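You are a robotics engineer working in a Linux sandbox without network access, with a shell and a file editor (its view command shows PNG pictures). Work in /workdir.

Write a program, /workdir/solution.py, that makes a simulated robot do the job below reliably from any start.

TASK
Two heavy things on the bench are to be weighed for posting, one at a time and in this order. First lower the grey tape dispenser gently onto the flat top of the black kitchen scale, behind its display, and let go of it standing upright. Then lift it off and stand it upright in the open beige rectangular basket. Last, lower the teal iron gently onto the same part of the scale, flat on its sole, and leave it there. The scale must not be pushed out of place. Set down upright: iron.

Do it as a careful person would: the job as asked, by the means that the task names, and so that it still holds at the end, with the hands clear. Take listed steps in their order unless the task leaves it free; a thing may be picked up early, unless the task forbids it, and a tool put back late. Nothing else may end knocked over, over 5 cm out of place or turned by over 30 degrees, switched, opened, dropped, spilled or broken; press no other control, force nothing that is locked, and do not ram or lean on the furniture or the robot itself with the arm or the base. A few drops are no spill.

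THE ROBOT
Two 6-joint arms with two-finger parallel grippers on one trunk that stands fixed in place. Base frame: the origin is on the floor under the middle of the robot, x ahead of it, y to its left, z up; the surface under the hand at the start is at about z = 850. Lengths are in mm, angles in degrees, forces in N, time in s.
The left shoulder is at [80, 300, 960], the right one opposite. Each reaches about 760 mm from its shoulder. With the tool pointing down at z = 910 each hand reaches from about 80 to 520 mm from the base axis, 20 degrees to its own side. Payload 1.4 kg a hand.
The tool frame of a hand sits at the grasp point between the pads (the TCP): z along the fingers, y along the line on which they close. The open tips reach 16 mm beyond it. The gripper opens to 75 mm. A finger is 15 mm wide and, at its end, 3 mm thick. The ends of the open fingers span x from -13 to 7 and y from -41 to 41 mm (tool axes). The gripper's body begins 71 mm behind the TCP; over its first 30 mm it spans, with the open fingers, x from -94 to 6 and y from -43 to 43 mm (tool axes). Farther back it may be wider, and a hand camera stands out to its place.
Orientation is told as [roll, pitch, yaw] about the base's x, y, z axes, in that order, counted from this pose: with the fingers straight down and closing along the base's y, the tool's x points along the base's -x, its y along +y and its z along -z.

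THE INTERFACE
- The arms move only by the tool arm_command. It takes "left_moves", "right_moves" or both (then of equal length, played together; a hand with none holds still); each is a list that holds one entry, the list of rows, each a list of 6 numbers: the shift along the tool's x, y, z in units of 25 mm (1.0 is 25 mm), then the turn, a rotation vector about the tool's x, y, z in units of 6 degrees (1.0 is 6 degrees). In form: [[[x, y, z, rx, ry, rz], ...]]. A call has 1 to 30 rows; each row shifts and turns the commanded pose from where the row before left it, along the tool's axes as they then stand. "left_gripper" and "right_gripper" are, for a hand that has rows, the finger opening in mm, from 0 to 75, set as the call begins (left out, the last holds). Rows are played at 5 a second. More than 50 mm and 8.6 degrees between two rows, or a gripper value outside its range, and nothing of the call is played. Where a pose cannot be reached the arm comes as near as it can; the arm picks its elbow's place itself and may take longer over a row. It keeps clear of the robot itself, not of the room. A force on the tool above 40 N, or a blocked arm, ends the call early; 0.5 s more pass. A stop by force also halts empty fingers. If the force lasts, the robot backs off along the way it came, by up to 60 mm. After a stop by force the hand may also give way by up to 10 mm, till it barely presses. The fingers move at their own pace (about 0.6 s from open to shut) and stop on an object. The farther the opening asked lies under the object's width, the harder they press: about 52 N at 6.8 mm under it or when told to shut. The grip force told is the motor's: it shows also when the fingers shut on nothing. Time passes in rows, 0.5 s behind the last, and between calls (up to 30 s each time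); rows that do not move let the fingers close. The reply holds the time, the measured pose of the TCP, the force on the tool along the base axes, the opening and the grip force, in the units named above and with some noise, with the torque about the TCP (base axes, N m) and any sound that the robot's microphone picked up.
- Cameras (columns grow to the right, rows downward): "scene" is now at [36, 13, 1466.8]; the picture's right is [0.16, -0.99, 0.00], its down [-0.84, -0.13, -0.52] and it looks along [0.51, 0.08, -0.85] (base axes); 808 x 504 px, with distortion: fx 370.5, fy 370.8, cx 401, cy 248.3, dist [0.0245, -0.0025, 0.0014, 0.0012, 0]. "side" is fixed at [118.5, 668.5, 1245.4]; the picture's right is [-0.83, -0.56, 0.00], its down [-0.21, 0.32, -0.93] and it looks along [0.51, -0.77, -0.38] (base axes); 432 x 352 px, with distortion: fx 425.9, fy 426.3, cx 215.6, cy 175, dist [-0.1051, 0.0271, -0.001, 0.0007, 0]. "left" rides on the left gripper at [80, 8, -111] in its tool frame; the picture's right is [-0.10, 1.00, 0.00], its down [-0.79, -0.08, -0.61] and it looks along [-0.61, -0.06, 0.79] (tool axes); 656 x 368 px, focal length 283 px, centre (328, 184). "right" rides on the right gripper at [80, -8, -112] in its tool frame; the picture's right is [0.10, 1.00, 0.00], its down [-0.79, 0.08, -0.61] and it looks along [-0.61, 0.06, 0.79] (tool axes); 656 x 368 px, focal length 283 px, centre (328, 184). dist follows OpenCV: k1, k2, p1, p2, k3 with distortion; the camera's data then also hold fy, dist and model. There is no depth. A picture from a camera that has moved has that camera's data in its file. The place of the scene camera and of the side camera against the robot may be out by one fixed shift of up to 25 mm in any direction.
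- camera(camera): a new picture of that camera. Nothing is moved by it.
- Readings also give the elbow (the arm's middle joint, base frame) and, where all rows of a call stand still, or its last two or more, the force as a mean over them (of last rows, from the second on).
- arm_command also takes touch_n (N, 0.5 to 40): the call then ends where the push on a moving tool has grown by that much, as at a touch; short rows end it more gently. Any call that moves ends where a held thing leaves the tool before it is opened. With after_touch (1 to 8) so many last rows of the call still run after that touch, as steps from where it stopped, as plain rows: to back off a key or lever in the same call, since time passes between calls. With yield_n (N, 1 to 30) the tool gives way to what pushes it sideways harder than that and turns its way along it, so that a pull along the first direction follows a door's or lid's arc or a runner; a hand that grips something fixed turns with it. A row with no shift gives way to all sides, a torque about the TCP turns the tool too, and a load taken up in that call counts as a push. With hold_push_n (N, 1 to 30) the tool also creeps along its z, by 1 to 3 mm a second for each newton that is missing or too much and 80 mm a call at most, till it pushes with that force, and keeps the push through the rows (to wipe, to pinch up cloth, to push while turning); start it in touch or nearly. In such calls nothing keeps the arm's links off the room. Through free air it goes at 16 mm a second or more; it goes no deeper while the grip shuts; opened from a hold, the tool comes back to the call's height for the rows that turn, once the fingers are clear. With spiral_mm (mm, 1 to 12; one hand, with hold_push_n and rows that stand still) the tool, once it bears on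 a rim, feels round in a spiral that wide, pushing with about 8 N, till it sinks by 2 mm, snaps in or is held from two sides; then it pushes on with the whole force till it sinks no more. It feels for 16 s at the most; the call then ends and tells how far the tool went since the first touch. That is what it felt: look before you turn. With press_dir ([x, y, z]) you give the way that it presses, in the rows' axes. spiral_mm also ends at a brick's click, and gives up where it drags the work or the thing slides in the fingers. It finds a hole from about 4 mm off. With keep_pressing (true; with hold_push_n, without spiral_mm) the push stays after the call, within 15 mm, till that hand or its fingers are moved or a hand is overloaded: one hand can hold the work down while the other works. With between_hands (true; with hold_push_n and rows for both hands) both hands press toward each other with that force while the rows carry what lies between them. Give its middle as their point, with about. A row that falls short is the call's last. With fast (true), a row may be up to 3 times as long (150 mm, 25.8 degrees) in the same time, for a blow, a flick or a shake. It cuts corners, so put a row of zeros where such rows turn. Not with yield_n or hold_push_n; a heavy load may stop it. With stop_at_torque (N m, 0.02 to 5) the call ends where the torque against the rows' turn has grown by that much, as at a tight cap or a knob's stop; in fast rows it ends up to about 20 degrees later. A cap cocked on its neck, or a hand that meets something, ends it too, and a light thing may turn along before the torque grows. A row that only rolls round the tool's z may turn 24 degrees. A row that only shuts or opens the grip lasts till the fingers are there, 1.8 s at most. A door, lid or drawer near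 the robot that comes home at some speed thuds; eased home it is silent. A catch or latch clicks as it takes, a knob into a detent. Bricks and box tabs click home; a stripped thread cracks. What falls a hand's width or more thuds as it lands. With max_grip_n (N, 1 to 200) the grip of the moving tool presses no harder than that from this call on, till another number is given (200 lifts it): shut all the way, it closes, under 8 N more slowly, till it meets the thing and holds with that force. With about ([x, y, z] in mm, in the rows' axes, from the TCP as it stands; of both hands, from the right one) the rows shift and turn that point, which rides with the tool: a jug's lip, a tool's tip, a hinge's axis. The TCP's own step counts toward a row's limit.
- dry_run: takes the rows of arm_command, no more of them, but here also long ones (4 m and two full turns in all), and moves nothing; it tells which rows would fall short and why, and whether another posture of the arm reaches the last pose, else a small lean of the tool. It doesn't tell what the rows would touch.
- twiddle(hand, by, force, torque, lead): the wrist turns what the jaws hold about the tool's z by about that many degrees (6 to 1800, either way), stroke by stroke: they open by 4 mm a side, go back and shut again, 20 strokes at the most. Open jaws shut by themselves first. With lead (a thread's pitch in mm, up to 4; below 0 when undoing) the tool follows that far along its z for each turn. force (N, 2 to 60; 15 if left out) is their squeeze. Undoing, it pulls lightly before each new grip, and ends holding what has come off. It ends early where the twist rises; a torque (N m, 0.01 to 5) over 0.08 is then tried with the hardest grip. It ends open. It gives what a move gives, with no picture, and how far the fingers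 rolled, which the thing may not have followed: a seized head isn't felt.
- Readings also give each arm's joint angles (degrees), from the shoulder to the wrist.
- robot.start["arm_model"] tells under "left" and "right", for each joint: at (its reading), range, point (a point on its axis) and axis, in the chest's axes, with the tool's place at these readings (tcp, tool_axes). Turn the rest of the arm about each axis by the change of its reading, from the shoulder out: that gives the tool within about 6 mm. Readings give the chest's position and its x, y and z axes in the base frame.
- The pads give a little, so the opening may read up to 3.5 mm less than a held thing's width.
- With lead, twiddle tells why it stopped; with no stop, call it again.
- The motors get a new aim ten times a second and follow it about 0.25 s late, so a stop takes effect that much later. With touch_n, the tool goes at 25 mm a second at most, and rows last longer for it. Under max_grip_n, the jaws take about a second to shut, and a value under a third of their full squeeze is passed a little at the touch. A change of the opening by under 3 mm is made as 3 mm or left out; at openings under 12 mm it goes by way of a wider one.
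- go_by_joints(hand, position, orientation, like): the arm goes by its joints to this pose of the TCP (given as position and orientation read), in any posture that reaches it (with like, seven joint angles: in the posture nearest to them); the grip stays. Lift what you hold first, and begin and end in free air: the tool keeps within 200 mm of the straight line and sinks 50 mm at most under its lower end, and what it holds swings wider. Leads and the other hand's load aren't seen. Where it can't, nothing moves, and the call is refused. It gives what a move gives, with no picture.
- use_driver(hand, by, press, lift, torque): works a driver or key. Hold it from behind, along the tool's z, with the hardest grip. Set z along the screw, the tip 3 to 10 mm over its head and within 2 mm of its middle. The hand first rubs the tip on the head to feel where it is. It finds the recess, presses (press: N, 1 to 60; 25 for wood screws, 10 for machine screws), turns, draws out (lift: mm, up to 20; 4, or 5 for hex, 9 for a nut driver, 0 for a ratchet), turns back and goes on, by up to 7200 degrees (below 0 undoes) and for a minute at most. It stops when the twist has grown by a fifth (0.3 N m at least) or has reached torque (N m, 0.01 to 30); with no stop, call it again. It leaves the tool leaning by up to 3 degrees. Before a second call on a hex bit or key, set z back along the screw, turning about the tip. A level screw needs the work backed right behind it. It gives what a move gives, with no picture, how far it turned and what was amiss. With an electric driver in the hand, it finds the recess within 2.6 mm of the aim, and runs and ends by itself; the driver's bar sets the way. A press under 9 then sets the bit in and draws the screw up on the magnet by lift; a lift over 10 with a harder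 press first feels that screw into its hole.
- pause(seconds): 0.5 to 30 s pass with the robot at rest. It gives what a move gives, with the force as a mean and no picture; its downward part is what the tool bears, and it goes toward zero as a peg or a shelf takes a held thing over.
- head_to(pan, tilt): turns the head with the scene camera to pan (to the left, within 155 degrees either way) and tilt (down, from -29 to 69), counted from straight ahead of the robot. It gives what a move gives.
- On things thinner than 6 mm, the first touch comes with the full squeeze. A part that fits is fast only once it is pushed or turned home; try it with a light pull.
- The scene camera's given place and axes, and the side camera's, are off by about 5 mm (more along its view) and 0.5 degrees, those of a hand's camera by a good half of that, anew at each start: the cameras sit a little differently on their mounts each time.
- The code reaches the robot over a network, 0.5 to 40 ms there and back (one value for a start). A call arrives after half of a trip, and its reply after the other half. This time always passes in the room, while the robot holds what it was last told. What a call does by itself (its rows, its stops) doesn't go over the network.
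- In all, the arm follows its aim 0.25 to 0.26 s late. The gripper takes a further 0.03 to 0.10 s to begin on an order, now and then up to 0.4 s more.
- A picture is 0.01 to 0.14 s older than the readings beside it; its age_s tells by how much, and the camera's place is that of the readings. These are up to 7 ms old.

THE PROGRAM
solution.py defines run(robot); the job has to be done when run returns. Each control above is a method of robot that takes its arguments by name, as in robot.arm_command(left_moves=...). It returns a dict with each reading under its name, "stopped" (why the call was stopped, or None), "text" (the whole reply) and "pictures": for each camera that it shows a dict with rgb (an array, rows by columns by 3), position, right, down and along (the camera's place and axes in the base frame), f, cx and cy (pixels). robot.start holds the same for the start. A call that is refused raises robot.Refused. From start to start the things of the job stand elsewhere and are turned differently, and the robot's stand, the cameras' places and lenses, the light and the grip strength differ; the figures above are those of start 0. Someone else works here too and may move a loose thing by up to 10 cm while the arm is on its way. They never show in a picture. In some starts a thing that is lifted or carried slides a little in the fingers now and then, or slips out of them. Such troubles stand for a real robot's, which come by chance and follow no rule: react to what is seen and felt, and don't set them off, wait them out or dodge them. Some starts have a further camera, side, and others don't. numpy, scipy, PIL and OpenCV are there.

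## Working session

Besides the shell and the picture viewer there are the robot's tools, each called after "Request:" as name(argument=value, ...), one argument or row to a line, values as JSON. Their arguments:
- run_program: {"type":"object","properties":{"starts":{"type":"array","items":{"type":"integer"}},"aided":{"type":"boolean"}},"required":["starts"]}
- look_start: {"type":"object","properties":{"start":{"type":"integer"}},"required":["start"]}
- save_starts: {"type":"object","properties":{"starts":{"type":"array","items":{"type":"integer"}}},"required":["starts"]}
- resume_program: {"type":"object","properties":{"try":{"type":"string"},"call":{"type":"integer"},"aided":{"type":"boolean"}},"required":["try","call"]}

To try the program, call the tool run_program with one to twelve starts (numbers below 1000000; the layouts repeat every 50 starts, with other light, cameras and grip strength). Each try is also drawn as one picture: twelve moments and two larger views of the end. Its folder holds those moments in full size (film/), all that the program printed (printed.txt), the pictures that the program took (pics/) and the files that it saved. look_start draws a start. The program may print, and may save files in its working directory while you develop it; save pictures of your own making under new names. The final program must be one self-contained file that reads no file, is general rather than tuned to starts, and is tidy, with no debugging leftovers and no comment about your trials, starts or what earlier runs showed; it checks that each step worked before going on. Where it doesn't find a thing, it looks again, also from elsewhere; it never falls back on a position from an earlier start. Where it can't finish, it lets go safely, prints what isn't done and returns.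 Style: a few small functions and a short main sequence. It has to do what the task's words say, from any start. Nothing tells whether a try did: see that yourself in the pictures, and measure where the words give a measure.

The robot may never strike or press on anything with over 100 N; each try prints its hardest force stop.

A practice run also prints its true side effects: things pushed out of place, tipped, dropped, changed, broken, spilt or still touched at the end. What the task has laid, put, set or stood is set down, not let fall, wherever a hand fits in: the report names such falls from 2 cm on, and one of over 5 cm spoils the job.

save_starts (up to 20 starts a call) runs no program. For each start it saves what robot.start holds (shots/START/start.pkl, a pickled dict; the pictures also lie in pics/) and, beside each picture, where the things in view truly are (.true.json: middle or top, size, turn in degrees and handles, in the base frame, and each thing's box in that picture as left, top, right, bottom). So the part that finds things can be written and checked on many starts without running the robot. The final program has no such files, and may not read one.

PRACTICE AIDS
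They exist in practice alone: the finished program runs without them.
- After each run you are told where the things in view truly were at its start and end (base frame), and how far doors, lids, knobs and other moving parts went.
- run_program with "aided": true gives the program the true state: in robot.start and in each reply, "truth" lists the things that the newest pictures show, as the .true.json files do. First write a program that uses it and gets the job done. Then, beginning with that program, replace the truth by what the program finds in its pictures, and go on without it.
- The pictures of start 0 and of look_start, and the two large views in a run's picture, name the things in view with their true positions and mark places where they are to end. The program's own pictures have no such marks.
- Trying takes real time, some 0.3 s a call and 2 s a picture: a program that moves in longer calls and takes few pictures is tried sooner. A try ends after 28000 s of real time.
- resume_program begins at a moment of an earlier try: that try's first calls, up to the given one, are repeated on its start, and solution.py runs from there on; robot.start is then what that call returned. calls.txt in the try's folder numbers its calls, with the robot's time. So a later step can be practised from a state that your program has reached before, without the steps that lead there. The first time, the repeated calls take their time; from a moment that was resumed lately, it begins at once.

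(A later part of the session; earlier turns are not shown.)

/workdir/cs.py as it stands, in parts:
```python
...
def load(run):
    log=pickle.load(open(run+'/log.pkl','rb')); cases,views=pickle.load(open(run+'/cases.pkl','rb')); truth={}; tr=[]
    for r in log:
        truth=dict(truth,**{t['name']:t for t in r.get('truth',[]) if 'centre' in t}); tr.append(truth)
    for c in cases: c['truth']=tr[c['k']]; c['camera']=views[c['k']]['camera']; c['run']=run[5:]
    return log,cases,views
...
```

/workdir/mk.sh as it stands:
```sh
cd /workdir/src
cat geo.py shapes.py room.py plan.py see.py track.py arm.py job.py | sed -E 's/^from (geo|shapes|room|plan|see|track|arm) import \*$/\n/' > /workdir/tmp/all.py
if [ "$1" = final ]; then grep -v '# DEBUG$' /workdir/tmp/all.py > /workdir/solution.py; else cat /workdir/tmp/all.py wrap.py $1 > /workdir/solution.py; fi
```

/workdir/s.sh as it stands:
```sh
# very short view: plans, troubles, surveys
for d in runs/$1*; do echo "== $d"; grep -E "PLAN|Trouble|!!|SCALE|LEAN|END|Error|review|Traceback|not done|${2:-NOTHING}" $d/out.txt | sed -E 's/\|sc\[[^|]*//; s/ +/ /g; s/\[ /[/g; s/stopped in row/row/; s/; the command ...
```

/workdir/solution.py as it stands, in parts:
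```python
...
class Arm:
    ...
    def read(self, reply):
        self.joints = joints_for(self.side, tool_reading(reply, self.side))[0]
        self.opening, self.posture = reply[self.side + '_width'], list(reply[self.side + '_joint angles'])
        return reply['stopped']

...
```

Request:
run_program(
  starts=[103,110,111,112,113,114,115,116,117,118,119],
  aided=true,
)

```text
start 103: the program ran to its end; ended at 256 s after 125 calls; force stops 0; side effects: none; picture: runs/042_start103/film.png
truly, at the start (base frame, mm): tape dispenser middle [352.0, 125.0, 886.0], turned -96.0 degrees; kitchen scale pan top [478.0, -50.0, 868.0], turned -90.0 degrees; scrap basket top [687.0, 166.0, 856.0], turned -13.0 degrees; iron middle [462.0, -304.0, 926.0], turned -140.0 degrees; felt square middle [442.0, 388.0, 851.0], its own corners [[350.0, 498.0, 851.0], [331.0, 302.0, 851.0], [528.0, 282.0, 852.0], [548.0, 478.0, 851.0]], 100% lying open; kitchen scale tare button middle [374.0, -105.0, 869.0], slid to -0.0 (shut 0.0, open 2.0); iron heat dial middle [450.0, -314.0, 929.0], turned to 0.0 degrees (shut 0.0, open 270.0); kitchen scale middle [460.0, -50.0, 859.0], turned -90.0 degrees; scrap basket middle [687.0, 166.0, 885.0], turned -13.0 degrees; tailors chalk drawer middle [536.0, -3.0, 688.0], slid to 0.0 (shut 0.0, open 382.0); linen square middle [715.0, 386.0, 851.0], its own corners [[606.0, 483.0, 852.0], [615.0, 288.0, 851.0], [812.0, 296.0, 853.0], [803.0, 490.0, 853.0]], 100% lying open; drum carder crank middle [546.0, 670.0, 996.0], turned to 0.0 degrees (shut 0.0, open 360.0)
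truly, at the end (base frame, mm): tape dispenser middle [676.0, 167.0, 892.0], turned -14.0 degrees; scrap basket top [687.0, 166.0, 856.0], turned -13.0 degrees; iron middle [477.0, -46.0, 944.0], turned -96.0 degrees; foil board middle [170.0, -700.0, 852.0], turned -180.0 degrees; felt square middle [442.0, 388.0, 851.0], its own corners [[350.0, 498.0, 851.0], [331.0, 302.0, 851.0], [528.0, 282.0, 852.0], [548.0, 478.0, 851.0]], 100% lying open; drum carder crank middle [546.0, 670.0, 996.0], turned to 0.0 degrees (shut 0.0, open 360.0); embossing mill bed middle [150.0, -900.0, 885.0], slid to 0.0 (shut 0.0, open 200.0); drum carder drum middle [650.0, 670.0, 960.0], turned to 0.0 degrees (shut 0.0, open 360.0)
truly, parts that move: kitchen scale tare button slides from 0 (shut) to 2 (open) mm: -0 at the start, -0 to -0 on the way, -0 at the end; iron heat dial turns from 0 (shut) to 270 (open) degrees: 0 at the start, 0 to 0 on the way, 0 at the end; tailors chalk drawer slides from 0 (shut) to 382 (open) mm: 0 at the start, 0 to 0 on the way, 0 at the end; drum carder crank turns from 0 (shut) to 360 (open) degrees: 0 at the start, 0 to 0 on the way, 0 at the end; drum carder drum turns from 0 (shut) to 360 (open) degrees: 0 at the start, 0 to 0 on the way, 0 at the end; embossing mill bed slides from 0 (shut) to 200 (open) mm: 0 at the start, 0 to 0 on the way, 0 at the end; embossing mill crank turns from 0 (shut) to 1080 (open) degrees: 0 at the start, 0 to 0 on the way, 0 at the end; big beads drawer slides from 0 (shut) to 382 (open) mm: 0 at the start, 0 to 0 on the way, 0 at the end

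start 110: the program ran to its end; ended at 226 s after 133 calls; force stops 0; side effects: none; picture: runs/042_start110/film.png
truly, at the start (base frame, mm): tape dispenser middle [424.0, 66.0, 886.0], turned -148.0 degrees; kitchen scale pan top [528.0, -150.0, 868.0], turned -90.0 degrees; scrap basket top [685.0, 78.0, 856.0], turned -2.0 degrees; iron middle [450.0, -429.0, 926.0], turned 152.0 degrees; felt square middle [492.0, 288.0, 851.0], its own corners [[400.0, 398.0, 851.0], [381.0, 202.0, 851.0], [578.0, 182.0, 852.0], [598.0, 378.0, 851.0]], 100% lying open; kitchen scale tare button middle [424.0, -205.0, 869.0], slid to -0.0 (shut 0.0, open 2.0); kitchen scale middle [510.0, -150.0, 859.0], turned -90.0 degrees; iron heat dial middle [437.0, -422.0, 929.0], turned to 0.0 degrees (shut 0.0, open 270.0); tailors chalk drawer middle [586.0, -103.0, 688.0], slid to 0.0 (shut 0.0, open 382.0); drum carder crank middle [596.0, 570.0, 996.0], turned to 0.0 degrees (shut 0.0, open 360.0); scrap basket middle [685.0, 78.0, 885.0], turned -2.0 degrees; linen square middle [765.0, 286.0, 851.0], its own corners [[656.0, 383.0, 852.0], [665.0, 188.0, 851.0], [862.0, 196.0, 853.0], [853.0, 390.0, 853.0]], 100% lying open; drum carder drum middle [700.0, 570.0, 960.0], turned to 0.0 degrees (shut 0.0, open 360.0); big beads drawer middle [586.0, -103.0, 510.0], slid to 0.0 (shut 0.0, open 382.0)
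truly, at the end (base frame, mm): tape dispenser middle [686.0, 77.0, 892.0], turned 177.0 degrees; kitchen scale pan top [528.0, -150.0, 868.0], turned -90.0 degrees; iron middle [524.0, -152.0, 944.0], turned -96.0 degrees; foil board middle [220.0, -800.0, 852.0], turned -180.0 degrees; drum carder crank middle [596.0, 570.0, 996.0], turned to 0.0 degrees (shut 0.0, open 360.0); embossing mill crank middle [100.0, -883.0, 1001.0], turned to 0.0 degrees (shut 0.0, open 1080.0); kitchen scale tare button middle [424.0, -205.0, 869.0], slid to -0.0 (shut 0.0, open 2.0); felt square middle [492.0, 288.0, 851.0], its own corners [[400.0, 398.0, 851.0], [381.0, 202.0, 851.0], [578.0, 182.0, 852.0], [598.0, 378.0, 851.0]], 100% lying open; wool feed board middle [520.0, 770.0, 862.0], turned -90.0 degrees
truly, parts that move: kitchen scale tare button slides from 0 (shut) to 2 (open) mm: -0 at the start, -0 to -0 on the way, -0 at the end; iron heat dial turns from 0 (shut) to 270 (open) degrees: 0 at the start, 0 to 0 on the way, 0 at the end; tailors chalk drawer slides from 0 (shut) to 382 (open) mm: 0 at the start, 0 to 0 on the way, 0 at the end; drum carder crank turns from 0 (shut) to 360 (open) degrees: 0 at the start, 0 to 0 on the way, 0 at the end; drum carder drum turns from 0 (shut) to 360 (open) degrees: 0 at the start, 0 to 0 on the way, 0 at the end; big beads drawer slides from 0 (shut) to 382 (open) mm: 0 at the start, 0 to 0 on the way, 0 at the end; embossing mill crank turns from 0 (shut) to 1080 (open) degrees: 0 at the start, 0 to 0 on the way, 0 at the end

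start 111: the program ran to its end; ended at 268 s after 150 calls; force stops 0; side effects: none; picture: runs/042_start111/film.png
truly, at the start (base frame, mm): tape dispenser middle [419.0, 150.0, 886.0], turned 13.0 degrees; kitchen scale pan top [478.0, 0.0, 868.0], turned -90.0 degrees; scrap basket top [683.0, 185.0, 856.0], turned -180.0 degrees; iron middle [398.0, -243.0, 926.0], turned 84.0 degrees; iron heat dial middle [400.0, -228.0, 929.0], turned to 0.0 degrees (shut 0.0, open 270.0); felt square middle [442.0, 438.0, 851.0], its own corners [[350.0, 548.0, 851.0], [331.0, 352.0, 851.0], [528.0, 332.0, 852.0], [548.0, 528.0, 851.0]], 100% lying open; kitchen scale tare button middle [374.0, -55.0, 869.0], slid to -0.0 (shut 0.0, open 2.0); kitchen scale middle [460.0, 0.0, 859.0], turned -90.0 degrees; scrap basket middle [683.0, 185.0, 885.0], turned -180.0 degrees; linen square middle [715.0, 436.0, 851.0], its own corners [[606.0, 533.0, 852.0], [615.0, 338.0, 851.0], [812.0, 346.0, 853.0], [803.0, 540.0, 853.0]], 100% lying open; tailors chalk drawer middle [536.0, 47.0, 688.0], slid to 0.0 (shut 0.0, open 382.0)
truly, at the end (base frame, mm): tape dispenser middle [672.0, 188.0, 892.0], turned 0.0 degrees; kitchen scale pan top [478.0, 0.0, 868.0], turned -90.0 degrees; scrap basket top [683.0, 185.0, 856.0], turned -180.0 degrees; iron middle [481.0, 3.0, 944.0], turned 91.0 degrees; foil board middle [170.0, -650.0, 852.0], turned -180.0 degrees; felt square middle [442.0, 438.0, 851.0], its own corners [[350.0, 548.0, 851.0], [331.0, 352.0, 851.0], [528.0, 332.0, 852.0], [548.0, 528.0, 851.0]], 100% lying open; embossing mill bed middle [150.0, -850.0, 885.0], slid to 0.0 (shut 0.0, open 200.0); foil board middle [-70.0, -650.0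, 852.0], turned -180.0 degrees; embossing mill pattern roll middle [50.0, -850.0, 916.0], turned to 0.0 degrees (shut 0.0, open 360.0)
truly, parts that move: iron heat dial turns from 0 (shut) to 270 (open) degrees: 0 at the start, 0 to 0 on the way, 0 at the end; kitchen scale tare button slides from 0 (shut) to 2 (open) mm: -0 at the start, -0 to -0 on the way, -0 at the end; tailors chalk drawer slides from 0 (shut) to 382 (open) mm: 0 at the start, 0 to 0 on the way, 0 at the end; embossing mill bed slides from 0 (shut) to 200 (open) mm: 0 at the start, 0 to 0 on the way, 0 at the end; big beads drawer slides from 0 (shut) to 382 (open) mm: 0 at the start, 0 to 0 on the way, 0 at the end; drum carder crank turns from 0 (shut) to 360 (open) degrees: 0 at the start, 0 to 0 on the way, 0 at the end; embossing mill pattern roll turns from 0 (shut) to 360 (open) degrees: 0 at the start, 0 to 0 on the way, 0 at the end

start 112: the program ran to its end; ended at 350 s after 213 calls; force stops 0; side effects: none; picture: runs/042_start112/film.png
truly, at the start (base frame, mm): tape dispenser middle [446.0, 57.0, 886.0], turned -32.0 degrees; kitchen scale pan top [478.0, -150.0, 868.0], turned -90.0 degrees; scrap basket top [712.0, -31.0, 856.0], turned -62.0 degrees; iron middle [613.0, -395.0, 926.0], turned 92.0 degrees; felt square middle [442.0, 288.0, 851.0], its own corners [[350.0, 398.0, 851.0], [331.0, 202.0, 851.0], [528.0, 182.0, 852.0], [548.0, 378.0, 851.0]], 100% lying open; kitchen scale tare button middle [374.0, -205.0, 869.0], slid to -0.0 (shut 0.0, open 2.0); kitchen scale middle [460.0, -150.0, 859.0], turned -90.0 degrees; iron heat dial middle [612.0, -380.0, 929.0], turned to 0.0 degrees (shut 0.0, open 270.0); tailors chalk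 drawer middle [536.0, -103.0, 688.0], slid to 0.0 (shut 0.0, open 382.0); linen square middle [715.0, 286.0, 851.0], its own corners [[606.0, 383.0, 852.0], [615.0, 188.0, 851.0], [812.0, 196.0, 853.0], [803.0, 390.0, 853.0]], 100% lying open; drum carder crank middle [546.0, 570.0, 996.0], turned to 0.0 degrees (shut 0.0, open 360.0); drum carder drum middle [650.0, 570.0, 960.0], turned to 0.0 degrees (shut 0.0, open 360.0); scrap basket middle [712.0, -31.0, 885.0], turned -62.0 degrees; big beads drawer middle [536.0, -103.0, 510.0], slid to 0.0 (shut 0.0, open 382.0)
truly, at the end (base frame, mm): tape dispenser middle [722.0, -31.0, 892.0], turned 142.0 degrees; kitchen scale pan top [478.0, -150.0, 868.0], turned -90.0 degrees; iron middle [483.0, -150.0, 944.0], turned 91.0 degrees; drum carder crank middle [546.0, 570.0, 996.0], turned to 0.0 degrees (shut 0.0, open 360.0); foil board middle [170.0, -800.0, 852.0], turned -180.0 degrees; felt square middle [442.0, 288.0, 851.0], its own corners [[350.0, 398.0, 851.0], [331.0, 202.0, 851.0], [528.0, 182.0, 852.0], [548.0, 378.0, 851.0]], 100% lying open; kitchen scale tare button middle [374.0, -205.0, 869.0], slid to -0.0 (shut 0.0, open 2.0); wool feed board middle [470.0, 770.0, 862.0], turned -90.0 degrees; drum carder drum middle [650.0, 570.0, 960.0], turned to 0.0 degrees (shut 0.0, open 360.0); embossing mill crank middle [50.0, -883.0, 1001.0], turned to 0.0 degrees (shut 0.0, open 1080.0)
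truly, parts that move: kitchen scale tare button slides from 0 (shut) to 2 (open) mm: -0 at the start, -0 to -0 on the way, -0 at the end; iron heat dial turns from 0 (shut) to 270 (open) degrees: 0 at the start, 0 to 0 on the way, 0 at the end; tailors chalk drawer slides from 0 (shut) to 382 (open) mm: 0 at the start, 0 to 0 on the way, 0 at the end; drum carder crank turns from 0 (shut) to 360 (open) degrees: 0 at the start, 0 to 0 on the way, 0 at the end; drum carder drum turns from 0 (shut) to 360 (open) degrees: 0 at the start, 0 to 0 on the way, 0 at the end; big beads drawer slides from 0 (shut) to 382 (open) mm: 0 at the start, 0 to 0 on the way, 0 at the end; embossing mill crank turns from 0 (shut) to 1080 (open) degrees: 0 at the start, 0 to 0 on the way, 0 at the end

start 113: the program ran to its end; ended at 239 s after 168 calls; force stops 0; side effects: none; picture: runs/042_start113/film.png
truly, at the start (base frame, mm): tape dispenser middle [458.0, 205.0, 886.0], turned -119.0 degrees; kitchen scale pan top [578.0, 0.0, 868.0], turned -90.0 degrees; scrap basket top [731.0, 204.0, 856.0], turned 170.0 degrees; iron middle [501.0, -294.0, 926.0], turned 148.0 degrees; iron heat dial middle [488.0, -286.0, 929.0], turned to 0.0 degrees (shut 0.0, open 270.0); felt square middle [542.0, 438.0, 851.0], its own corners [[450.0, 548.0, 851.0], [431.0, 352.0, 851.0], [628.0, 332.0, 852.0], [648.0, 528.0, 851.0]], 100% lying open; kitchen scale middle [560.0, 0.0, 859.0], turned -90.0 degrees; scrap basket middle [731.0, 204.0, 885.0], turned 170.0 degrees; kitchen scale tare button middle [474.0, -55.0, 869.0], slid to -0.0 (shut 0.0, open 2.0); tailors chalk drawer middle [636.0, 47.0, 688.0], slid to 0.0 (shut 0.0, open 382.0); embossing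 mill crank middle [150.0, -733.0, 1001.0], turned to 0.0 degrees (shut 0.0, open 1080.0); foil board middle [30.0, -650.0, 852.0], turned -180.0 degrees; linen square middle [815.0, 436.0, 851.0], its own corners [[706.0, 533.0, 852.0], [715.0, 338.0, 851.0], [912.0, 346.0, 853.0], [903.0, 540.0, 853.0]], 100% lying open
truly, at the end (base frame, mm): tape dispenser middle [737.0, 204.0, 892.0], turned 170.0 degrees; kitchen scale pan top [578.0, 0.0, 868.0], turned -90.0 degrees; iron middle [576.0, -3.0, 944.0], turned -96.0 degrees; embossing mill crank middle [150.0, -733.0, 1001.0], turned to 0.0 degrees (shut 0.0, open 1080.0); foil board middle [270.0, -650.0, 852.0], turned -180.0 degrees; foil board middle [30.0, -650.0, 852.0], turned -180.0 degrees; embossing mill bed middle [250.0, -850.0, 885.0], slid to 0.0 (shut 0.0, open 200.0); felt square middle [542.0, 438.0, 851.0], its own corners [[450.0, 548.0, 851.0], [431.0, 352.0, 851.0], [628.0, 332.0, 852.0], [648.0, 528.0, 851.0]], 100% lying open
truly, parts that move: iron heat dial turns from 0 (shut) to 270 (open) degrees: 0 at the start, 0 to 0 on the way, 0 at the end; kitchen scale tare button slides from 0 (shut) to 2 (open) mm: -0 at the start, -0 to -0 on the way, -0 at the end; tailors chalk drawer slides from 0 (shut) to 382 (open) mm: 0 at the start, 0 to 0 on the way, 0 at the end; embossing mill crank turns from 0 (shut) to 1080 (open) degrees: 0 at the start, 0 to 0 on the way, 0 at the end; embossing mill bed slides from 0 (shut) to 200 (open) mm: 0 at the start, 0 to 0 on the way, 0 at the end; big beads drawer slides from 0 (shut) to 382 (open) mm: 0 at the start, 0 to 0 on the way, 0 at the end

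start 114: the program ran to its end; ended at 262 s after 155 calls; force stops 0; side effects: none; picture: runs/042_start114/film.png
truly, at the start (base frame, mm): tape dispenser middle [356.0, 38.0, 886.0], turned 179.0 degrees; kitchen scale pan top [478.0, -150.0, 868.0], turned -90.0 degrees; scrap basket top [686.0, 43.0, 856.0], turned 175.0 degrees; iron middle [530.0, -468.0, 926.0], turned -104.0 degrees; felt square middle [442.0, 288.0, 851.0], its own corners [[350.0, 398.0, 851.0], [331.0, 202.0, 851.0], [528.0, 182.0, 852.0], [548.0, 378.0, 851.0]], 100% lying open; kitchen scale tare button middle [374.0, -205.0, 869.0], slid to -0.0 (shut 0.0, open 2.0); kitchen scale middle [460.0, -150.0, 859.0], turned -90.0 degrees; iron heat dial middle [526.0, -483.0, 929.0], turned to 0.0 degrees (shut 0.0, open 270.0); tailors chalk drawer middle [536.0, -103.0, 688.0], slid to 0.0 (shut 0.0, open 382.0); linen square middle [715.0, 286.0, 851.0], its own corners [[606.0, 383.0, 852.0], [615.0, 188.0, 851.0], [812.0, 196.0, 853.0], [803.0, 390.0, 853.0]], 100% lying open; drum carder crank middle [546.0, 570.0, 996.0], turned to 0.0 degrees (shut 0.0, open 360.0); drum carder drum middle [650.0, 570.0, 960.0], turned to 0.0 degrees (shut 0.0, open 360.0); scrap basket middle [686.0, 43.0, 885.0], turned 175.0 degrees; big beads drawer middle [536.0, -103.0, 510.0], slid to 0.0 (shut 0.0, open 382.0)
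truly, at the end (base frame, mm): tape dispenser middle [693.0, 36.0, 892.0], turned 175.0 degrees; kitchen scale pan top [478.0, -150.0, 868.0], turned -90.0 degrees; iron middle [474.0, -149.0, 944.0], turned -91.0 degrees; drum carder crank middle [546.0, 570.0, 996.0], turned to 0.0 degrees (shut 0.0, open 360.0); foil board middle [170.0, -800.0, 852.0], turned -180.0 degrees; felt square middle [442.0, 288.0, 851.0], its own corners [[350.0, 398.0, 851.0], [331.0, 202.0, 851.0], [528.0, 182.0, 852.0], [548.0, 378.0, 851.0]], 100% lying open; wool feed board middle [470.0, 770.0, 862.0], turned -90.0 degrees; kitchen scale tare button middle [374.0, -205.0, 869.0], slid to -0.0 (shut 0.0, open 2.0); drum carder drum middle [650.0, 570.0, 960.0], turned to 0.0 degrees (shut 0.0, open 360.0); iron heat dial middle [474.0, -164.0, 947.0], turned to 0.0 degrees (shut 0.0, open 270.0)
truly, parts that move: kitchen scale tare button slides from 0 (shut) to 2 (open) mm: -0 at the start, -0 to -0 on the way, -0 at the end; iron heat dial turns from 0 (shut) to 270 (open) degrees: 0 at the start, 0 to 0 on the way, 0 at the end; tailors chalk drawer slides from 0 (shut) to 382 (open) mm: 0 at the start, 0 to 0 on the way, 0 at the end; drum carder crank turns from 0 (shut) to 360 (open) degrees: 0 at the start, 0 to 0 on the way, 0 at the end; drum carder drum turns from 0 (shut) to 360 (open) degrees: 0 at the start, 0 to 0 on the way, 0 at the end; big beads drawer slides from 0 (shut) to 382 (open) mm: 0 at the start, 0 to 0 on the way, 0 at the end; embossing mill crank turns from 0 (shut) to 1080 (open) degrees: 0 at the start, 0 to 0 on the way, 0 at the end

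start 115: the program ran to its end; ended at 345 s after 194 calls; force stops 0; side effects: none; picture: runs/042_start115/film.png
truly, at the start (base frame, mm): tape dispenser middle [382.0, 112.0, 886.0], turned -68.0 degrees; kitchen scale pan top [478.0, -100.0, 868.0], turned -90.0 degrees; scrap basket top [735.0, 95.0, 856.0], turned 81.0 degrees; iron middle [470.0, -365.0, 926.0], turned -44.0 degrees; felt square middle [442.0, 338.0, 851.0], its own corners [[350.0, 448.0, 851.0], [331.0, 252.0, 851.0], [528.0, 232.0, 852.0], [548.0, 428.0, 851.0]], 100% lying open; kitchen scale tare button middle [374.0, -155.0, 869.0], slid to -0.0 (shut 0.0, open 2.0); iron heat dial middle [481.0, -375.0, 929.0], turned to 0.0 degrees (shut 0.0, open 270.0); kitchen scale middle [460.0, -100.0, 859.0], turned -90.0 degrees; linen square middle [715.0, 336.0, 851.0], its own corners [[606.0, 433.0, 852.0], [615.0, 238.0, 851.0], [812.0, 246.0, 853.0], [803.0, 440.0, 853.0]], 100% lying open; drum carder crank middle [546.0, 620.0, 996.0], turned to 0.0 degrees (shut 0.0, open 360.0); tailors chalk drawer middle [536.0, -53.0, 688.0], slid to 0.0 (shut 0.0, open 382.0); scrap basket middle [735.0, 95.0, 885.0], turned 81.0 degrees; drum carder drum middle [650.0, 620.0, 960.0], turned to 0.0 degrees (shut 0.0, open 360.0)
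truly, at the end (base frame, mm): tape dispenser middle [739.0, 110.0, 892.0], turned 171.0 degrees; iron middle [473.0, -105.0, 944.0], turned 86.0 degrees; drum carder crank middle [546.0, 620.0, 996.0], turned to 0.0 degrees (shut 0.0, open 360.0); foil board middle [170.0, -750.0, 852.0], turned -180.0 degrees; felt square middle [442.0, 338.0, 851.0], its own corners [[350.0, 448.0, 851.0], [331.0, 252.0, 851.0], [528.0, 232.0, 852.0], [548.0, 428.0, 851.0]], 100% lying open; wool feed board middle [470.0, 820.0, 862.0], turned -90.0 degrees; drum carder drum middle [650.0, 620.0, 960.0], turned to 0.0 degrees (shut 0.0, open 360.0); kitchen scale tare button middle [374.0, -155.0, 869.0], slid to -0.0 (shut 0.0, open 2.0)
truly, parts that move: kitchen scale tare button slides from 0 (shut) to 2 (open) mm: -0 at the start, -0 to -0 on the way, -0 at the end; iron heat dial turns from 0 (shut) to 270 (open) degrees: 0 at the start, 0 to 0 on the way, 0 at the end; drum carder crank turns from 0 (shut) to 360 (open) degrees: 0 at the start, 0 to 0 on the way, 0 at the end; tailors chalk drawer slides from 0 (shut) to 382 (open) mm: 0 at the start, 0 to 0 on the way, 0 at the end; drum carder drum turns from 0 (shut) to 360 (open) degrees: 0 at the start, 0 to 0 on the way, 0 at the end; embossing mill crank turns from 0 (shut) to 1080 (open) degrees: 0 at the start, 0 to 0 on the way, 0 at the end; big beads drawer slides from 0 (shut) to 382 (open) mm: 0 at the start, 0 to 0 on the way, 0 at the end

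start 116: the program ran to its end; ended at 365 s after 232 calls; force stops 0; side effects: none; picture: runs/042_start116/film.png
truly, at the start (base frame, mm): tape dispenser middle [437.0, 134.0, 886.0], turned -150.0 degrees; kitchen scale pan top [528.0, -100.0, 868.0], turned -90.0 degrees; scrap basket top [810.0, 94.0, 856.0], turned -141.0 degrees; iron middle [634.0, -438.0, 926.0], turned 37.0 degrees; felt square middle [492.0, 338.0, 851.0], its own corners [[400.0, 448.0, 851.0], [381.0, 252.0, 851.0], [578.0, 232.0, 852.0], [598.0, 428.0, 851.0]], 100% lying open; kitchen scale tare button middle [424.0, -155.0, 869.0], slid to -0.0 (shut 0.0, open 2.0); kitchen scale middle [510.0, -100.0, 859.0], turned -90.0 degrees; iron heat dial middle [646.0, -429.0, 929.0], turned to 0.0 degrees (shut 0.0, open 270.0); tailors chalk drawer middle [586.0, -53.0, 688.0], slid to 0.0 (shut 0.0, open 382.0); linen square middle [765.0, 336.0, 851.0], its own corners [[656.0, 433.0, 852.0], [665.0, 238.0, 851.0], [862.0, 246.0, 853.0], [853.0, 440.0, 853.0]], 100% lying open; drum carder crank middle [596.0, 620.0, 996.0], turned to 0.0 degrees (shut 0.0, open 360.0); drum carder drum middle [700.0, 620.0, 960.0], turned to 0.0 degrees (shut 0.0, open 360.0)
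truly, at the end (base frame, mm): tape dispenser middle [779.0, 85.0, 892.0], turned 171.0 degrees; kitchen scale pan top [528.0, -100.0, 868.0], turned -90.0 degrees; iron middle [526.0, -91.0, 944.0], turned 91.0 degrees; foil board middle [220.0, -750.0, 852.0], turned -180.0 degrees; embossing mill crank middle [100.0, -833.0, 1001.0], turned to 0.0 degrees (shut 0.0, open 1080.0); drum carder crank middle [596.0, 620.0, 996.0], turned to 0.0 degrees (shut 0.0, open 360.0); felt square middle [492.0, 338.0, 851.0], its own corners [[400.0, 448.0, 851.0], [381.0, 252.0, 851.0], [578.0, 232.0, 852.0], [598.0, 428.0, 851.0]], 100% lying open
truly, parts that move: kitchen scale tare button slides from 0 (shut) to 2 (open) mm: -0 at the start, -0 to -0 on the way, -0 at the end; iron heat dial turns from 0 (shut) to 270 (open) degrees: 0 at the start, 0 to 0 on the way, 0 at the end; tailors chalk drawer slides from 0 (shut) to 382 (open) mm: 0 at the start, 0 to 0 on the way, 0 at the end; drum carder crank turns from 0 (shut) to 360 (open) degrees: 0 at the start, 0 to 0 on the way, 0 at the end; drum carder drum turns from 0 (shut) to 360 (open) degrees: 0 at the start, 0 to 0 on the way, 0 at the end; big beads drawer slides from 0 (shut) to 382 (open) mm: 0 at the start, 0 to 0 on the way, 0 at the end; embossing mill crank turns from 0 (shut) to 1080 (open) degrees: 0 at the start, 0 to 0 on the way, 0 at the end

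start 117: the program ran to its end; ended at 286 s after 195 calls; force stops 0; side effects: none; picture: runs/042_start117/film.png
truly, at the start (base frame, mm): tape dispenser middle [455.0, 143.0, 886.0], turned -177.0 degrees; kitchen scale pan top [528.0, -100.0, 868.0], turned -90.0 degrees; scrap basket top [753.0, 114.0, 856.0], turned 92.0 degrees; iron middle [585.0, -406.0, 926.0], turned -28.0 degrees; felt square middle [492.0, 338.0, 851.0], its own corners [[400.0, 448.0, 851.0], [381.0, 252.0, 851.0], [578.0, 232.0, 852.0], [598.0, 428.0, 851.0]], 100% lying open; kitchen scale tare button middle [424.0, -155.0, 869.0], slid to -0.0 (shut 0.0, open 2.0); kitchen scale middle [510.0, -100.0, 859.0], turned -90.0 degrees; iron heat dial middle [598.0, -413.0, 929.0], turned to 0.0 degrees (shut 0.0, open 270.0); tailors chalk drawer middle [586.0, -53.0, 688.0], slid to 0.0 (shut 0.0, open 382.0); linen square middle [765.0, 336.0, 851.0], its own corners [[656.0, 433.0, 852.0], [665.0, 238.0, 851.0], [862.0, 246.0, 853.0], [853.0, 440.0, 853.0]], 100% lying open; scrap basket middle [753.0, 114.0, 885.0], turned 92.0 degrees
truly, at the end (base frame, mm): tape dispenser middle [758.0, 111.0, 892.0], turned -179.0 degrees; kitchen scale pan top [528.0, -100.0, 868.0], turned -90.0 degrees; scrap basket top [755.0, 114.0, 856.0], turned 92.0 degrees; iron middle [518.0, -99.0, 944.0], turned 80.0 degrees; foil board middle [220.0, -750.0, 852.0], turned -180.0 degrees; embossing mill crank middle [100.0, -833.0, 1001.0], turned to 0.0 degrees (shut 0.0, open 1080.0); drum carder crank middle [596.0, 620.0, 996.0], turned to 0.0 degrees (shut 0.0, open 360.0); felt square middle [492.0, 338.0, 851.0], its own corners [[400.0, 448.0, 851.0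], [381.0, 252.0, 851.0], [578.0, 232.0, 852.0], [598.0, 428.0, 851.0]], 100% lying open
truly, parts that move: kitchen scale tare button slides from 0 (shut) to 2 (open) mm: -0 at the start, -0 to -0 on the way, -0 at the end; iron heat dial turns from 0 (shut) to 270 (open) degrees: 0 at the start, 0 to 0 on the way, 0 at the end; tailors chalk drawer slides from 0 (shut) to 382 (open) mm: 0 at the start, 0 to 0 on the way, 0 at the end; embossing mill crank turns from 0 (shut) to 1080 (open) degrees: 0 at the start, 0 to 0 on the way, 0 at the end; drum carder crank turns from 0 (shut) to 360 (open) degrees: 0 at the start, 0 to 0 on the way, 0 at the end; big beads drawer slides from 0 (shut) to 382 (open) mm: 0 at the start, 0 to 0 on the way, 0 at the end; drum carder drum turns from 0 (shut) to 360 (open) degrees: 0 at the start, 0 to 0 on the way, 0 at the end

start 118: the program ran to its end; ended at 268 s after 164 calls; force stops 0; side effects: none; picture: runs/042_start118/film.png
truly, at the start (base frame, mm): tape dispenser middle [399.0, 72.0, 886.0], turned -134.0 degrees; kitchen scale pan top [478.0, -100.0, 868.0], turned -90.0 degrees; scrap basket top [743.0, 53.0, 856.0], turned -53.0 degrees; iron middle [489.0, -292.0, 926.0], turned -178.0 degrees; felt square middle [442.0, 338.0, 851.0], its own corners [[350.0, 448.0, 851.0], [331.0, 252.0, 851.0], [528.0, 232.0, 852.0], [548.0, 428.0, 851.0]], 100% lying open; iron heat dial middle [474.0, -293.0, 929.0], turned to 0.0 degrees (shut 0.0, open 270.0); kitchen scale tare button middle [374.0, -155.0, 869.0], slid to -0.0 (shut 0.0, open 2.0); kitchen scale middle [460.0, -100.0, 859.0], turned -90.0 degrees; linen square middle [715.0, 336.0, 851.0], its own corners [[606.0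, 433.0, 852.0], [615.0, 238.0, 851.0], [812.0, 246.0, 853.0], [803.0, 440.0, 853.0]], 100% lying open; drum carder crank middle [546.0, 620.0, 996.0], turned to 0.0 degrees (shut 0.0, open 360.0); foil board middle [170.0, -750.0, 852.0], turned -180.0 degrees; drum carder drum middle [650.0, 620.0, 960.0], turned to 0.0 degrees (shut 0.0, open 360.0); scrap basket middle [743.0, 53.0, 885.0], turned -53.0 degrees; tailors chalk drawer middle [536.0, -53.0, 688.0], slid to 0.0 (shut 0.0, open 382.0)
truly, at the end (base frame, mm): tape dispenser middle [747.0, 59.0, 892.0], turned 151.0 degrees; iron middle [483.0, -101.0, 944.0], turned -95.0 degrees; drum carder crank middle [546.0, 620.0, 996.0], turned to 0.0 degrees (shut 0.0, open 360.0); foil board middle [170.0, -750.0, 852.0], turned -180.0 degrees; felt square middle [442.0, 338.0, 851.0], its own corners [[350.0, 448.0, 851.0], [331.0, 252.0, 851.0], [528.0, 232.0, 852.0], [548.0, 428.0, 851.0]], 100% lying open; wool feed board middle [470.0, 820.0, 862.0], turned -90.0 degrees; drum carder drum middle [650.0, 620.0, 960.0], turned to 0.0 degrees (shut 0.0, open 360.0); kitchen scale tare button middle [374.0, -155.0, 869.0], slid to -0.0 (shut 0.0, open 2.0)
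truly, parts that move: iron heat dial turns from 0 (shut) to 270 (open) degrees: 0 at the start, 0 to 0 on the way, 0 at the end; kitchen scale tare button slides from 0 (shut) to 2 (open) mm: -0 at the start, -0 to -0 on the way, -0 at the end; drum carder crank turns from 0 (shut) to 360 (open) degrees: 0 at the start, 0 to 0 on the way, 0 at the end; drum carder drum turns from 0 (shut) to 360 (open) degrees: 0 at the start, 0 to 0 on the way, 0 at the end; tailors chalk drawer slides from 0 (shut) to 382 (open) mm: 0 at the start, 0 to 0 on the way, 0 at the end; big beads drawer slides from 0 (shut) to 382 (open) mm: 0 at the start, 0 to 0 on the way, 0 at the end; embossing mill crank turns from 0 (shut) to 1080 (open) degrees: 0 at the start, 0 to 0 on the way, 0 at the end

start 119: the program ran to its end; ended at 260 s after 167 calls; force stops 0; side effects: none; picture: runs/042_start119/film.png
truly, at the start (base frame, mm): tape dispenser middle [469.0, 129.0, 886.0], turned 125.0 degrees; kitchen scale pan top [528.0, -50.0, 868.0], turned -90.0 degrees; scrap basket top [714.0, 159.0, 856.0], turned -2.0 degrees; iron middle [493.0, -299.0, 926.0], turned -14.0 degrees; felt square middle [492.0, 388.0, 851.0], its own corners [[400.0, 498.0, 851.0], [381.0, 302.0, 851.0], [578.0, 282.0, 852.0], [598.0, 478.0, 851.0]], 100% lying open; iron heat dial middle [508.0, -303.0, 929.0], turned to 0.0 degrees (shut 0.0, open 270.0); kitchen scale tare button middle [424.0, -105.0, 869.0], slid to -0.0 (shut 0.0, open 2.0); kitchen scale middle [510.0, -50.0, 859.0], turned -90.0 degrees; scrap basket middle [714.0, 159.0, 885.0], turned -2.0 degrees; linen square middle [765.0, 386.0, 851.0], its own corners [[656.0, 483.0, 852.0], [665.0,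 288.0, 851.0], [862.0, 296.0, 853.0], [853.0, 490.0, 853.0]], 100% lying open; tailors chalk drawer middle [586.0, -3.0, 688.0], slid to 0.0 (shut 0.0, open 382.0); drum carder crank middle [596.0, 670.0, 996.0], turned to 0.0 degrees (shut 0.0, open 360.0)
truly, at the end (base frame, mm): tape dispenser middle [714.0, 157.0, 892.0], turned 178.0 degrees; kitchen scale pan top [528.0, -50.0, 868.0], turned -90.0 degrees; iron middle [524.0, -44.0, 944.0], turned 90.0 degrees; foil board middle [220.0, -700.0, 852.0], turned -180.0 degrees; embossing mill crank middle [100.0, -783.0, 1001.0], turned to 0.0 degrees (shut 0.0, open 1080.0); felt square middle [492.0, 388.0, 851.0], its own corners [[400.0, 498.0, 851.0], [381.0, 302.0, 851.0], [578.0, 282.0, 852.0], [598.0, 478.0, 851.0]], 100% lying open; drum carder crank middle [596.0, 670.0, 996.0], turned to 0.0 degrees (shut 0.0, open 360.0); embossing mill bed middle [200.0, -900.0, 885.0], slid to 0.0 (shut 0.0, open 200.0); embossing mill pattern roll middle [100.0, -900.0, 916.0], turned to 0.0 degrees (shut 0.0, open 360.0)
truly, parts that move: iron heat dial turns from 0 (shut) to 270 (open) degrees: 0 at the start, 0 to 0 on the way, 0 at the end; kitchen scale tare button slides from 0 (shut) to 2 (open) mm: -0 at the start, -0 to -0 on the way, -0 at the end; tailors chalk drawer slides from 0 (shut) to 382 (open) mm: 0 at the start, 0 to 0 on the way, 0 at the end; drum carder crank turns from 0 (shut) to 360 (open) degrees: 0 at the start, 0 to 0 on the way, 0 at the end; embossing mill crank turns from 0 (shut) to 1080 (open) degrees: 0 at the start, 0 to 0 on the way, 0 at the end; embossing mill bed slides from 0 (shut) to 200 (open) mm: 0 at the start, 0 to 0 on the way, 0 at the end; embossing mill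 pattern roll turns from 0 (shut) to 360 (open) degrees: 0 at the start, 0 to 0 on the way, 0 at the end; big beads drawer slides from 0 (shut) to 382 (open) mm: 0 at the start, 0 to 0 on the way, 0 at the end
```

```bash
cd /workdir && sh s.sh 042 | grep -v "^PLAN left D \['\|^PLAN right\|review"
```

```text
== runs/042_start103
Trouble: the D is not where it was.
END 256.3
== runs/042_start110
END 226.2
== runs/042_start111
 !! 45.8 row 9 (left hand): the held thing left the tool
Trouble: the held thing left the tool.
Trouble: the D is not in the hand.
END 268.3
== runs/042_start112
PLAN turn 2.21 0.67 [2 0 22] 10
Trouble: the iron is not where it was.
END 350.4
== runs/042_start113
END 239.1
== runs/042_start114
Trouble: the iron is not where it was.
END 261.8
== runs/042_start115
PLAN turn 26.06 0.92 [2 0 22] 10
Trouble: the D is not where it was.
PLAN turn 305.99 0.99 [2 0 22] 10
END 344.9
== runs/042_start116
Trouble: the D is not where it was.
 !! 227.6 stopped (right hand): the held thing left the tool
Trouble: the held thing left the tool.
Trouble: the iron is not in the hand.
 !! 276.5 stopped (right hand): the held thing left the tool
Trouble: the held thing left the tool.
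Trouble: the iron is not in the hand.
END 364.7
== runs/042_start117
 !! 194.4 stopped (right hand): the held thing left the tool
Trouble: the held thing left the tool.
Trouble: the iron is not in the hand.
END 286.0
== runs/042_start118
Trouble: the D is not where it was.
END 268.4
== runs/042_start119
Trouble: the D is not where it was.
END 259.6
```

```bash
cd /workdir && cat > fin.py <<'E'
import sys, glob, pickle, numpy as np
for d in sorted(sum((glob.glob('runs/'+r+'*') for r in sys.argv[1:]), [])):
    log=pickle.load(open(d+'/log.pkl','rb')); first={}; last={}; F=0; slips=[]
    for k,r in enumerate(log):
        for t in r.get('truth',[]):
            if 'centre' in t and t['name'] in('scrap basket','kitchen scale','iron','tape dispenser','felt square','linen square'):
                first.setdefault(t['name'],t); last[t['name']]=t
        for h in('left','right'):
            if h+'_ft_force' in r: F=max(F,np.linalg.norm(r[h+'_ft_force']))
        if r.get('stopped') and 'left the tool' in r['stopped']:
            h='left' if 'left hand' in r['stopped'] else 'right'; n='iron' if h=='right' else 'tape dispenser'
            z=[ [t['foot_top_z'][0] for t in q.get('truth',[]) if t['name']==n and 'centre' in t] for q in log[k-2:k+2]]
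            slips.append((k,n[:4],[int(a[0]) if a else None for a in z]))
    mv=lambda n:'%.0f/%.0f'%(np.hypot(*(np.array(first[n]['centre'])-last[n]['centre'])[:2]),abs((first[n]['yaw']-last[n]['yaw']+90)%180-90)) if n in first else '-'
    i=np.array(last['iron']['centre'][:2])-last['kitchen scale']['centre'][:2]-[18,0]
    print(d[5:],'basket',mv('scrap basket'),'scale',mv('kitchen scale'),'iron',i.round(),last['iron']['tilt'],'D tilt',last['tape dispenser']['tilt'],'F%.0f'%F,slips)
E
python fin.py 040 041 042
```

```text
040_start57 basket 0/0 scale 0/0 iron [10.  9.] 0 D tilt 0 F24 [(19, 'tape', [898, 898, 865, 865])]
040_start61 basket 0/0 scale 0/0 iron [ 5. 10.] 0 D tilt 0 F24 []
040_start63 basket 1/0 scale 0/0 iron [-12. -18.] 0 D tilt 0 F31 []
040_start65 basket 1/0 scale 0/0 iron [ -2. -11.] 0 D tilt 0 F19 []
040_start67 basket 2/0 scale 0/0 iron [3. 4.] 0 D tilt 0 F28 []
041_start100 basket 0/1 scale 0/0 iron [ 7. -6.] 0 D tilt 0 F22 []
041_start101 basket 0/0 scale 0/0 iron [-4. -7.] 0 D tilt 0 F28 []
041_start102 basket 1/0 scale 0/0 iron [3. 4.] 0 D tilt 0 F25 []
041_start103 basket 0/0 scale 0/0 iron [-1.  9.] 0 D tilt 0 F37 [(30, 'tape', [850, 850, 850, 850])]
041_start104 basket 0/0 scale 0/0 iron [1. 5.] 0 D tilt 0 F24 []
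041_start105 basket 0/0 scale 0/0 iron [ 0. -6.] 0 D tilt 0 F22 []
041_start106 basket 0/1 scale 0/0 iron [0. 6.] 0 D tilt 0 F24 []
041_start107 basket 0/0 scale 0/0 iron [8. 6.] 0 D tilt 0 F26 []
041_start108 basket 0/0 scale 0/0 iron [-10. -15.] 0 D tilt 0 F19 []
041_start109 basket 1/0 scale 0/0 iron [-2.  4.] 0 D tilt 0 F21 []
042_start103 basket 0/0 scale 0/0 iron [-1.  4.] 0 D tilt 0 F23 []
042_start110 basket 0/0 scale 0/0 iron [-4. -2.] 0 D tilt 0 F22 []
042_start111 basket 0/0 scale 0/0 iron [3. 3.] 0 D tilt 0 F25 [(18, 'tape', [850, 850, 850, 850])]
042_start112 basket 0/0 scale 0/0 iron [5. 0.] 0 D tilt 0 F22 []
042_start113 basket 0/0 scale 0/0 iron [-2. -3.] 0 D tilt 0 F28 []
042_start114 basket 1/0 scale 0/0 iron [-4.  1.] 0 D tilt 0 F22 []
042_start115 basket 0/0 scale 0/0 iron [-5. -5.] 0 D tilt 0 F21 []
042_start116 basket 13/0 scale 0/0 iron [-2.  9.] 0 D tilt 0 F28 [(142, 'iron', [847, 847, 850, 850]), (170, 'iron', [890, 889, 850, 850])]
042_start117 basket 2/0 scale 0/0 iron [-10.   1.] 0 D tilt 0 F26 [(125, 'iron', [872, 886, 850, 850])]
042_start118 basket 2/0 scale 0/0 iron [ 5. -1.] 0 D tilt 0 F22 []
042_start119 basket 0/0 scale 0/0 iron [-4.  6.] 0 D tilt 0 F24 []
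```

```bash
cd /workdir && sh mk.sh final && wc solution.py && awk 'length>130{print FILENAME":"FNR": "length}' src/{geo,shapes,room,plan,see,track,arm,job}.py 2>/dev/null | wc -l; for f in geo shapes room plan see track arm job; do grep -v '# DEBUG$' src/$f.py | awk -v f=$f 'length>130{print f": "length": "$0}'; done; python -m pyflakes solution.py; python - <<'E'
import ast,re
s=open('/workdir/solution.py').read()
t=ast.parse(s)
names=[n.name for n in ast.walk(t) if isinstance(n,(ast.FunctionDef,ast.ClassDef))]+[x.id for n in t.body if isinstance(n,ast.Assign) for tg in n.targets for x in ast.walk(tg) if isinstance(x,ast.Name)]
print([n for n in names if len(re.findall(r'\b'+n+r'\b',s))<2])
print(len(names), sorted(((n.end_lineno-n.lineno+1,n.name) for n in ast.walk(t) if isinstance(n,ast.FunctionDef)),reverse=True)[:12])
E
```

```text
 1329  8343 64256 solution.py
22
shapes: 132:     return [Part('finger', np.array(finger) * [1, s, 1]) for s in (1, -1)] + [Part('finger', box((-94, 8), (-45, 45), (-101, -69)))]
shapes: 138:     tip = [(4.9, h, 16), (4.9, h + 2.7, 16), (-6.6, h, 15), (7, h + 6.6, -14), (-30.8, h, -14), (7, h, -14), (-42.8, h, -44), (7, h, -44)]
shapes: 136: SHAPES = {'scale': [Part('plate', rounded(110, 85, 18.8, (15.5, 18))), Part('display', box((-98.4, -73.6), (-31.4, 31.4), (17, 18.8)))],
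room: 137: GRIPPER_BODY = along_lines([[(7, 0, -71), (7, 45, -71), (-94, 45, -71), (-94, 0, -71)], [(-94, 45, -71), (-80, 45, -170), (7, 45, -140)],
room: 133:           'iron': [SHAPES['iron'][0], Part('', box((-5, 35), (-20, 20), (74, 82))), Part('', box((-46, -33), (-14, 14), (138, 149))),
plan: 132:     own = np.minimum(clearance(apply(G, GRIPPER_BODY), {'iron': np.eye(4)}), clearance(apply(G, OPEN_FINGERS), {'iron': np.eye(4)}))
plan: 134:     return spots, peril(clearance(feet, without(places, name)), 8) + peril(feet[..., 0].min(1) - edge + 12, 4) + np.hypot(x, y) / 5000
see: 137:            'beige': (-.09, -.13, -.05, .035, .075, .4), 'tape': (-.2, -.11, .1, .045, .09, .4), 'olive': (-.15, .12, -.15, .04, .11, .4),
see: 138:     """For each colour of a part, a map of the chance that a pixel shows it; `woods` gathers this camera's views of the bench's colour."""
see: 133:                 grey=p['grey'] + p['white'] + .8 * close_up * p['black'], handle=p['grey'] + p['white'], tape=p['tape'] + p['olive'],
see: 131:                 beige=p['beige'] + p['tape'], hollow=darker * sum(p[name] for name in ('beige', 'tape', 'olive', 'shade', 'wood')),
see: 133:         reach = np.clip(1.5 * np.sqrt((J @ doubt * J).sum(1).mean()), 3, 20 if start is None else 6) if reach is None else .7 * reach
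see: 132:             scores = (seen * self.grain).sum((1, 2)) / (self.grain ** 2).sum() - np.linalg.norm(tries * (2.5, 1, 1.5), axis=1) / 700
arm: 135:             reply = self.robot.go_by_joints(hand=self.side, position=T[:3, 3].tolist(), orientation=angles.tolist(), like=self.posture)
arm: 137:             aims.append(tool_at(self.side, np.clip(q + lead + self.sag(q, self.load + share * (load - self.load)), AIM_LOW, JOINT_HIGH)))
arm: 152:         ways = [np.array([tool_at(self.side, q) for q in begin + shares * (end - begin) - np.sin(np.pi * shares).clip(0) ** .7 * [0, lift, 0, 0, 0, 0]])
arm: 135:         return [Part('', points) for points in links + [hand] + [apply(self.pose, part.points) for part in finger_parts(self.opening)]]
job: 131: PARKING = {side: standing(250, 520 * sign, 1080, 50 * sign) @ turn('y', -20) @ DOWN for side, sign in (('left', 1), ('right', -1))}
job: 133: LOOKOUTS = {side: standing(280, 210 * sign, 1080, -18 * sign) @ turn('y', -17) @ DOWN for side, sign in (('left', 1), ('right', -1))}
job: 153:     arm.move(shift(z=6) @ T @ shift(z=-20), shift(z=15) @ standoff(arm.side, T, 60, tracker.places), standoff(arm.side, T, 130, tracker.places), step=15)
job: 132:     """The arm, the grip, the support and the spot for the next move; a thing that stands awkwardly is first turned on the bench."""
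[]
187 [(32, 'slide'), (28, 'outline'), (24, 'fit'), (21, 'weigh'), (21, 'seek_edges'), (21, 'move_thing'), (20, 'find'), (18, 'run'), (18, 'plan_leg'), (18, 'joints_for'), (18, 'follow'), (15, 'colour_chances')]
python3.13: No module named pyflakes
```

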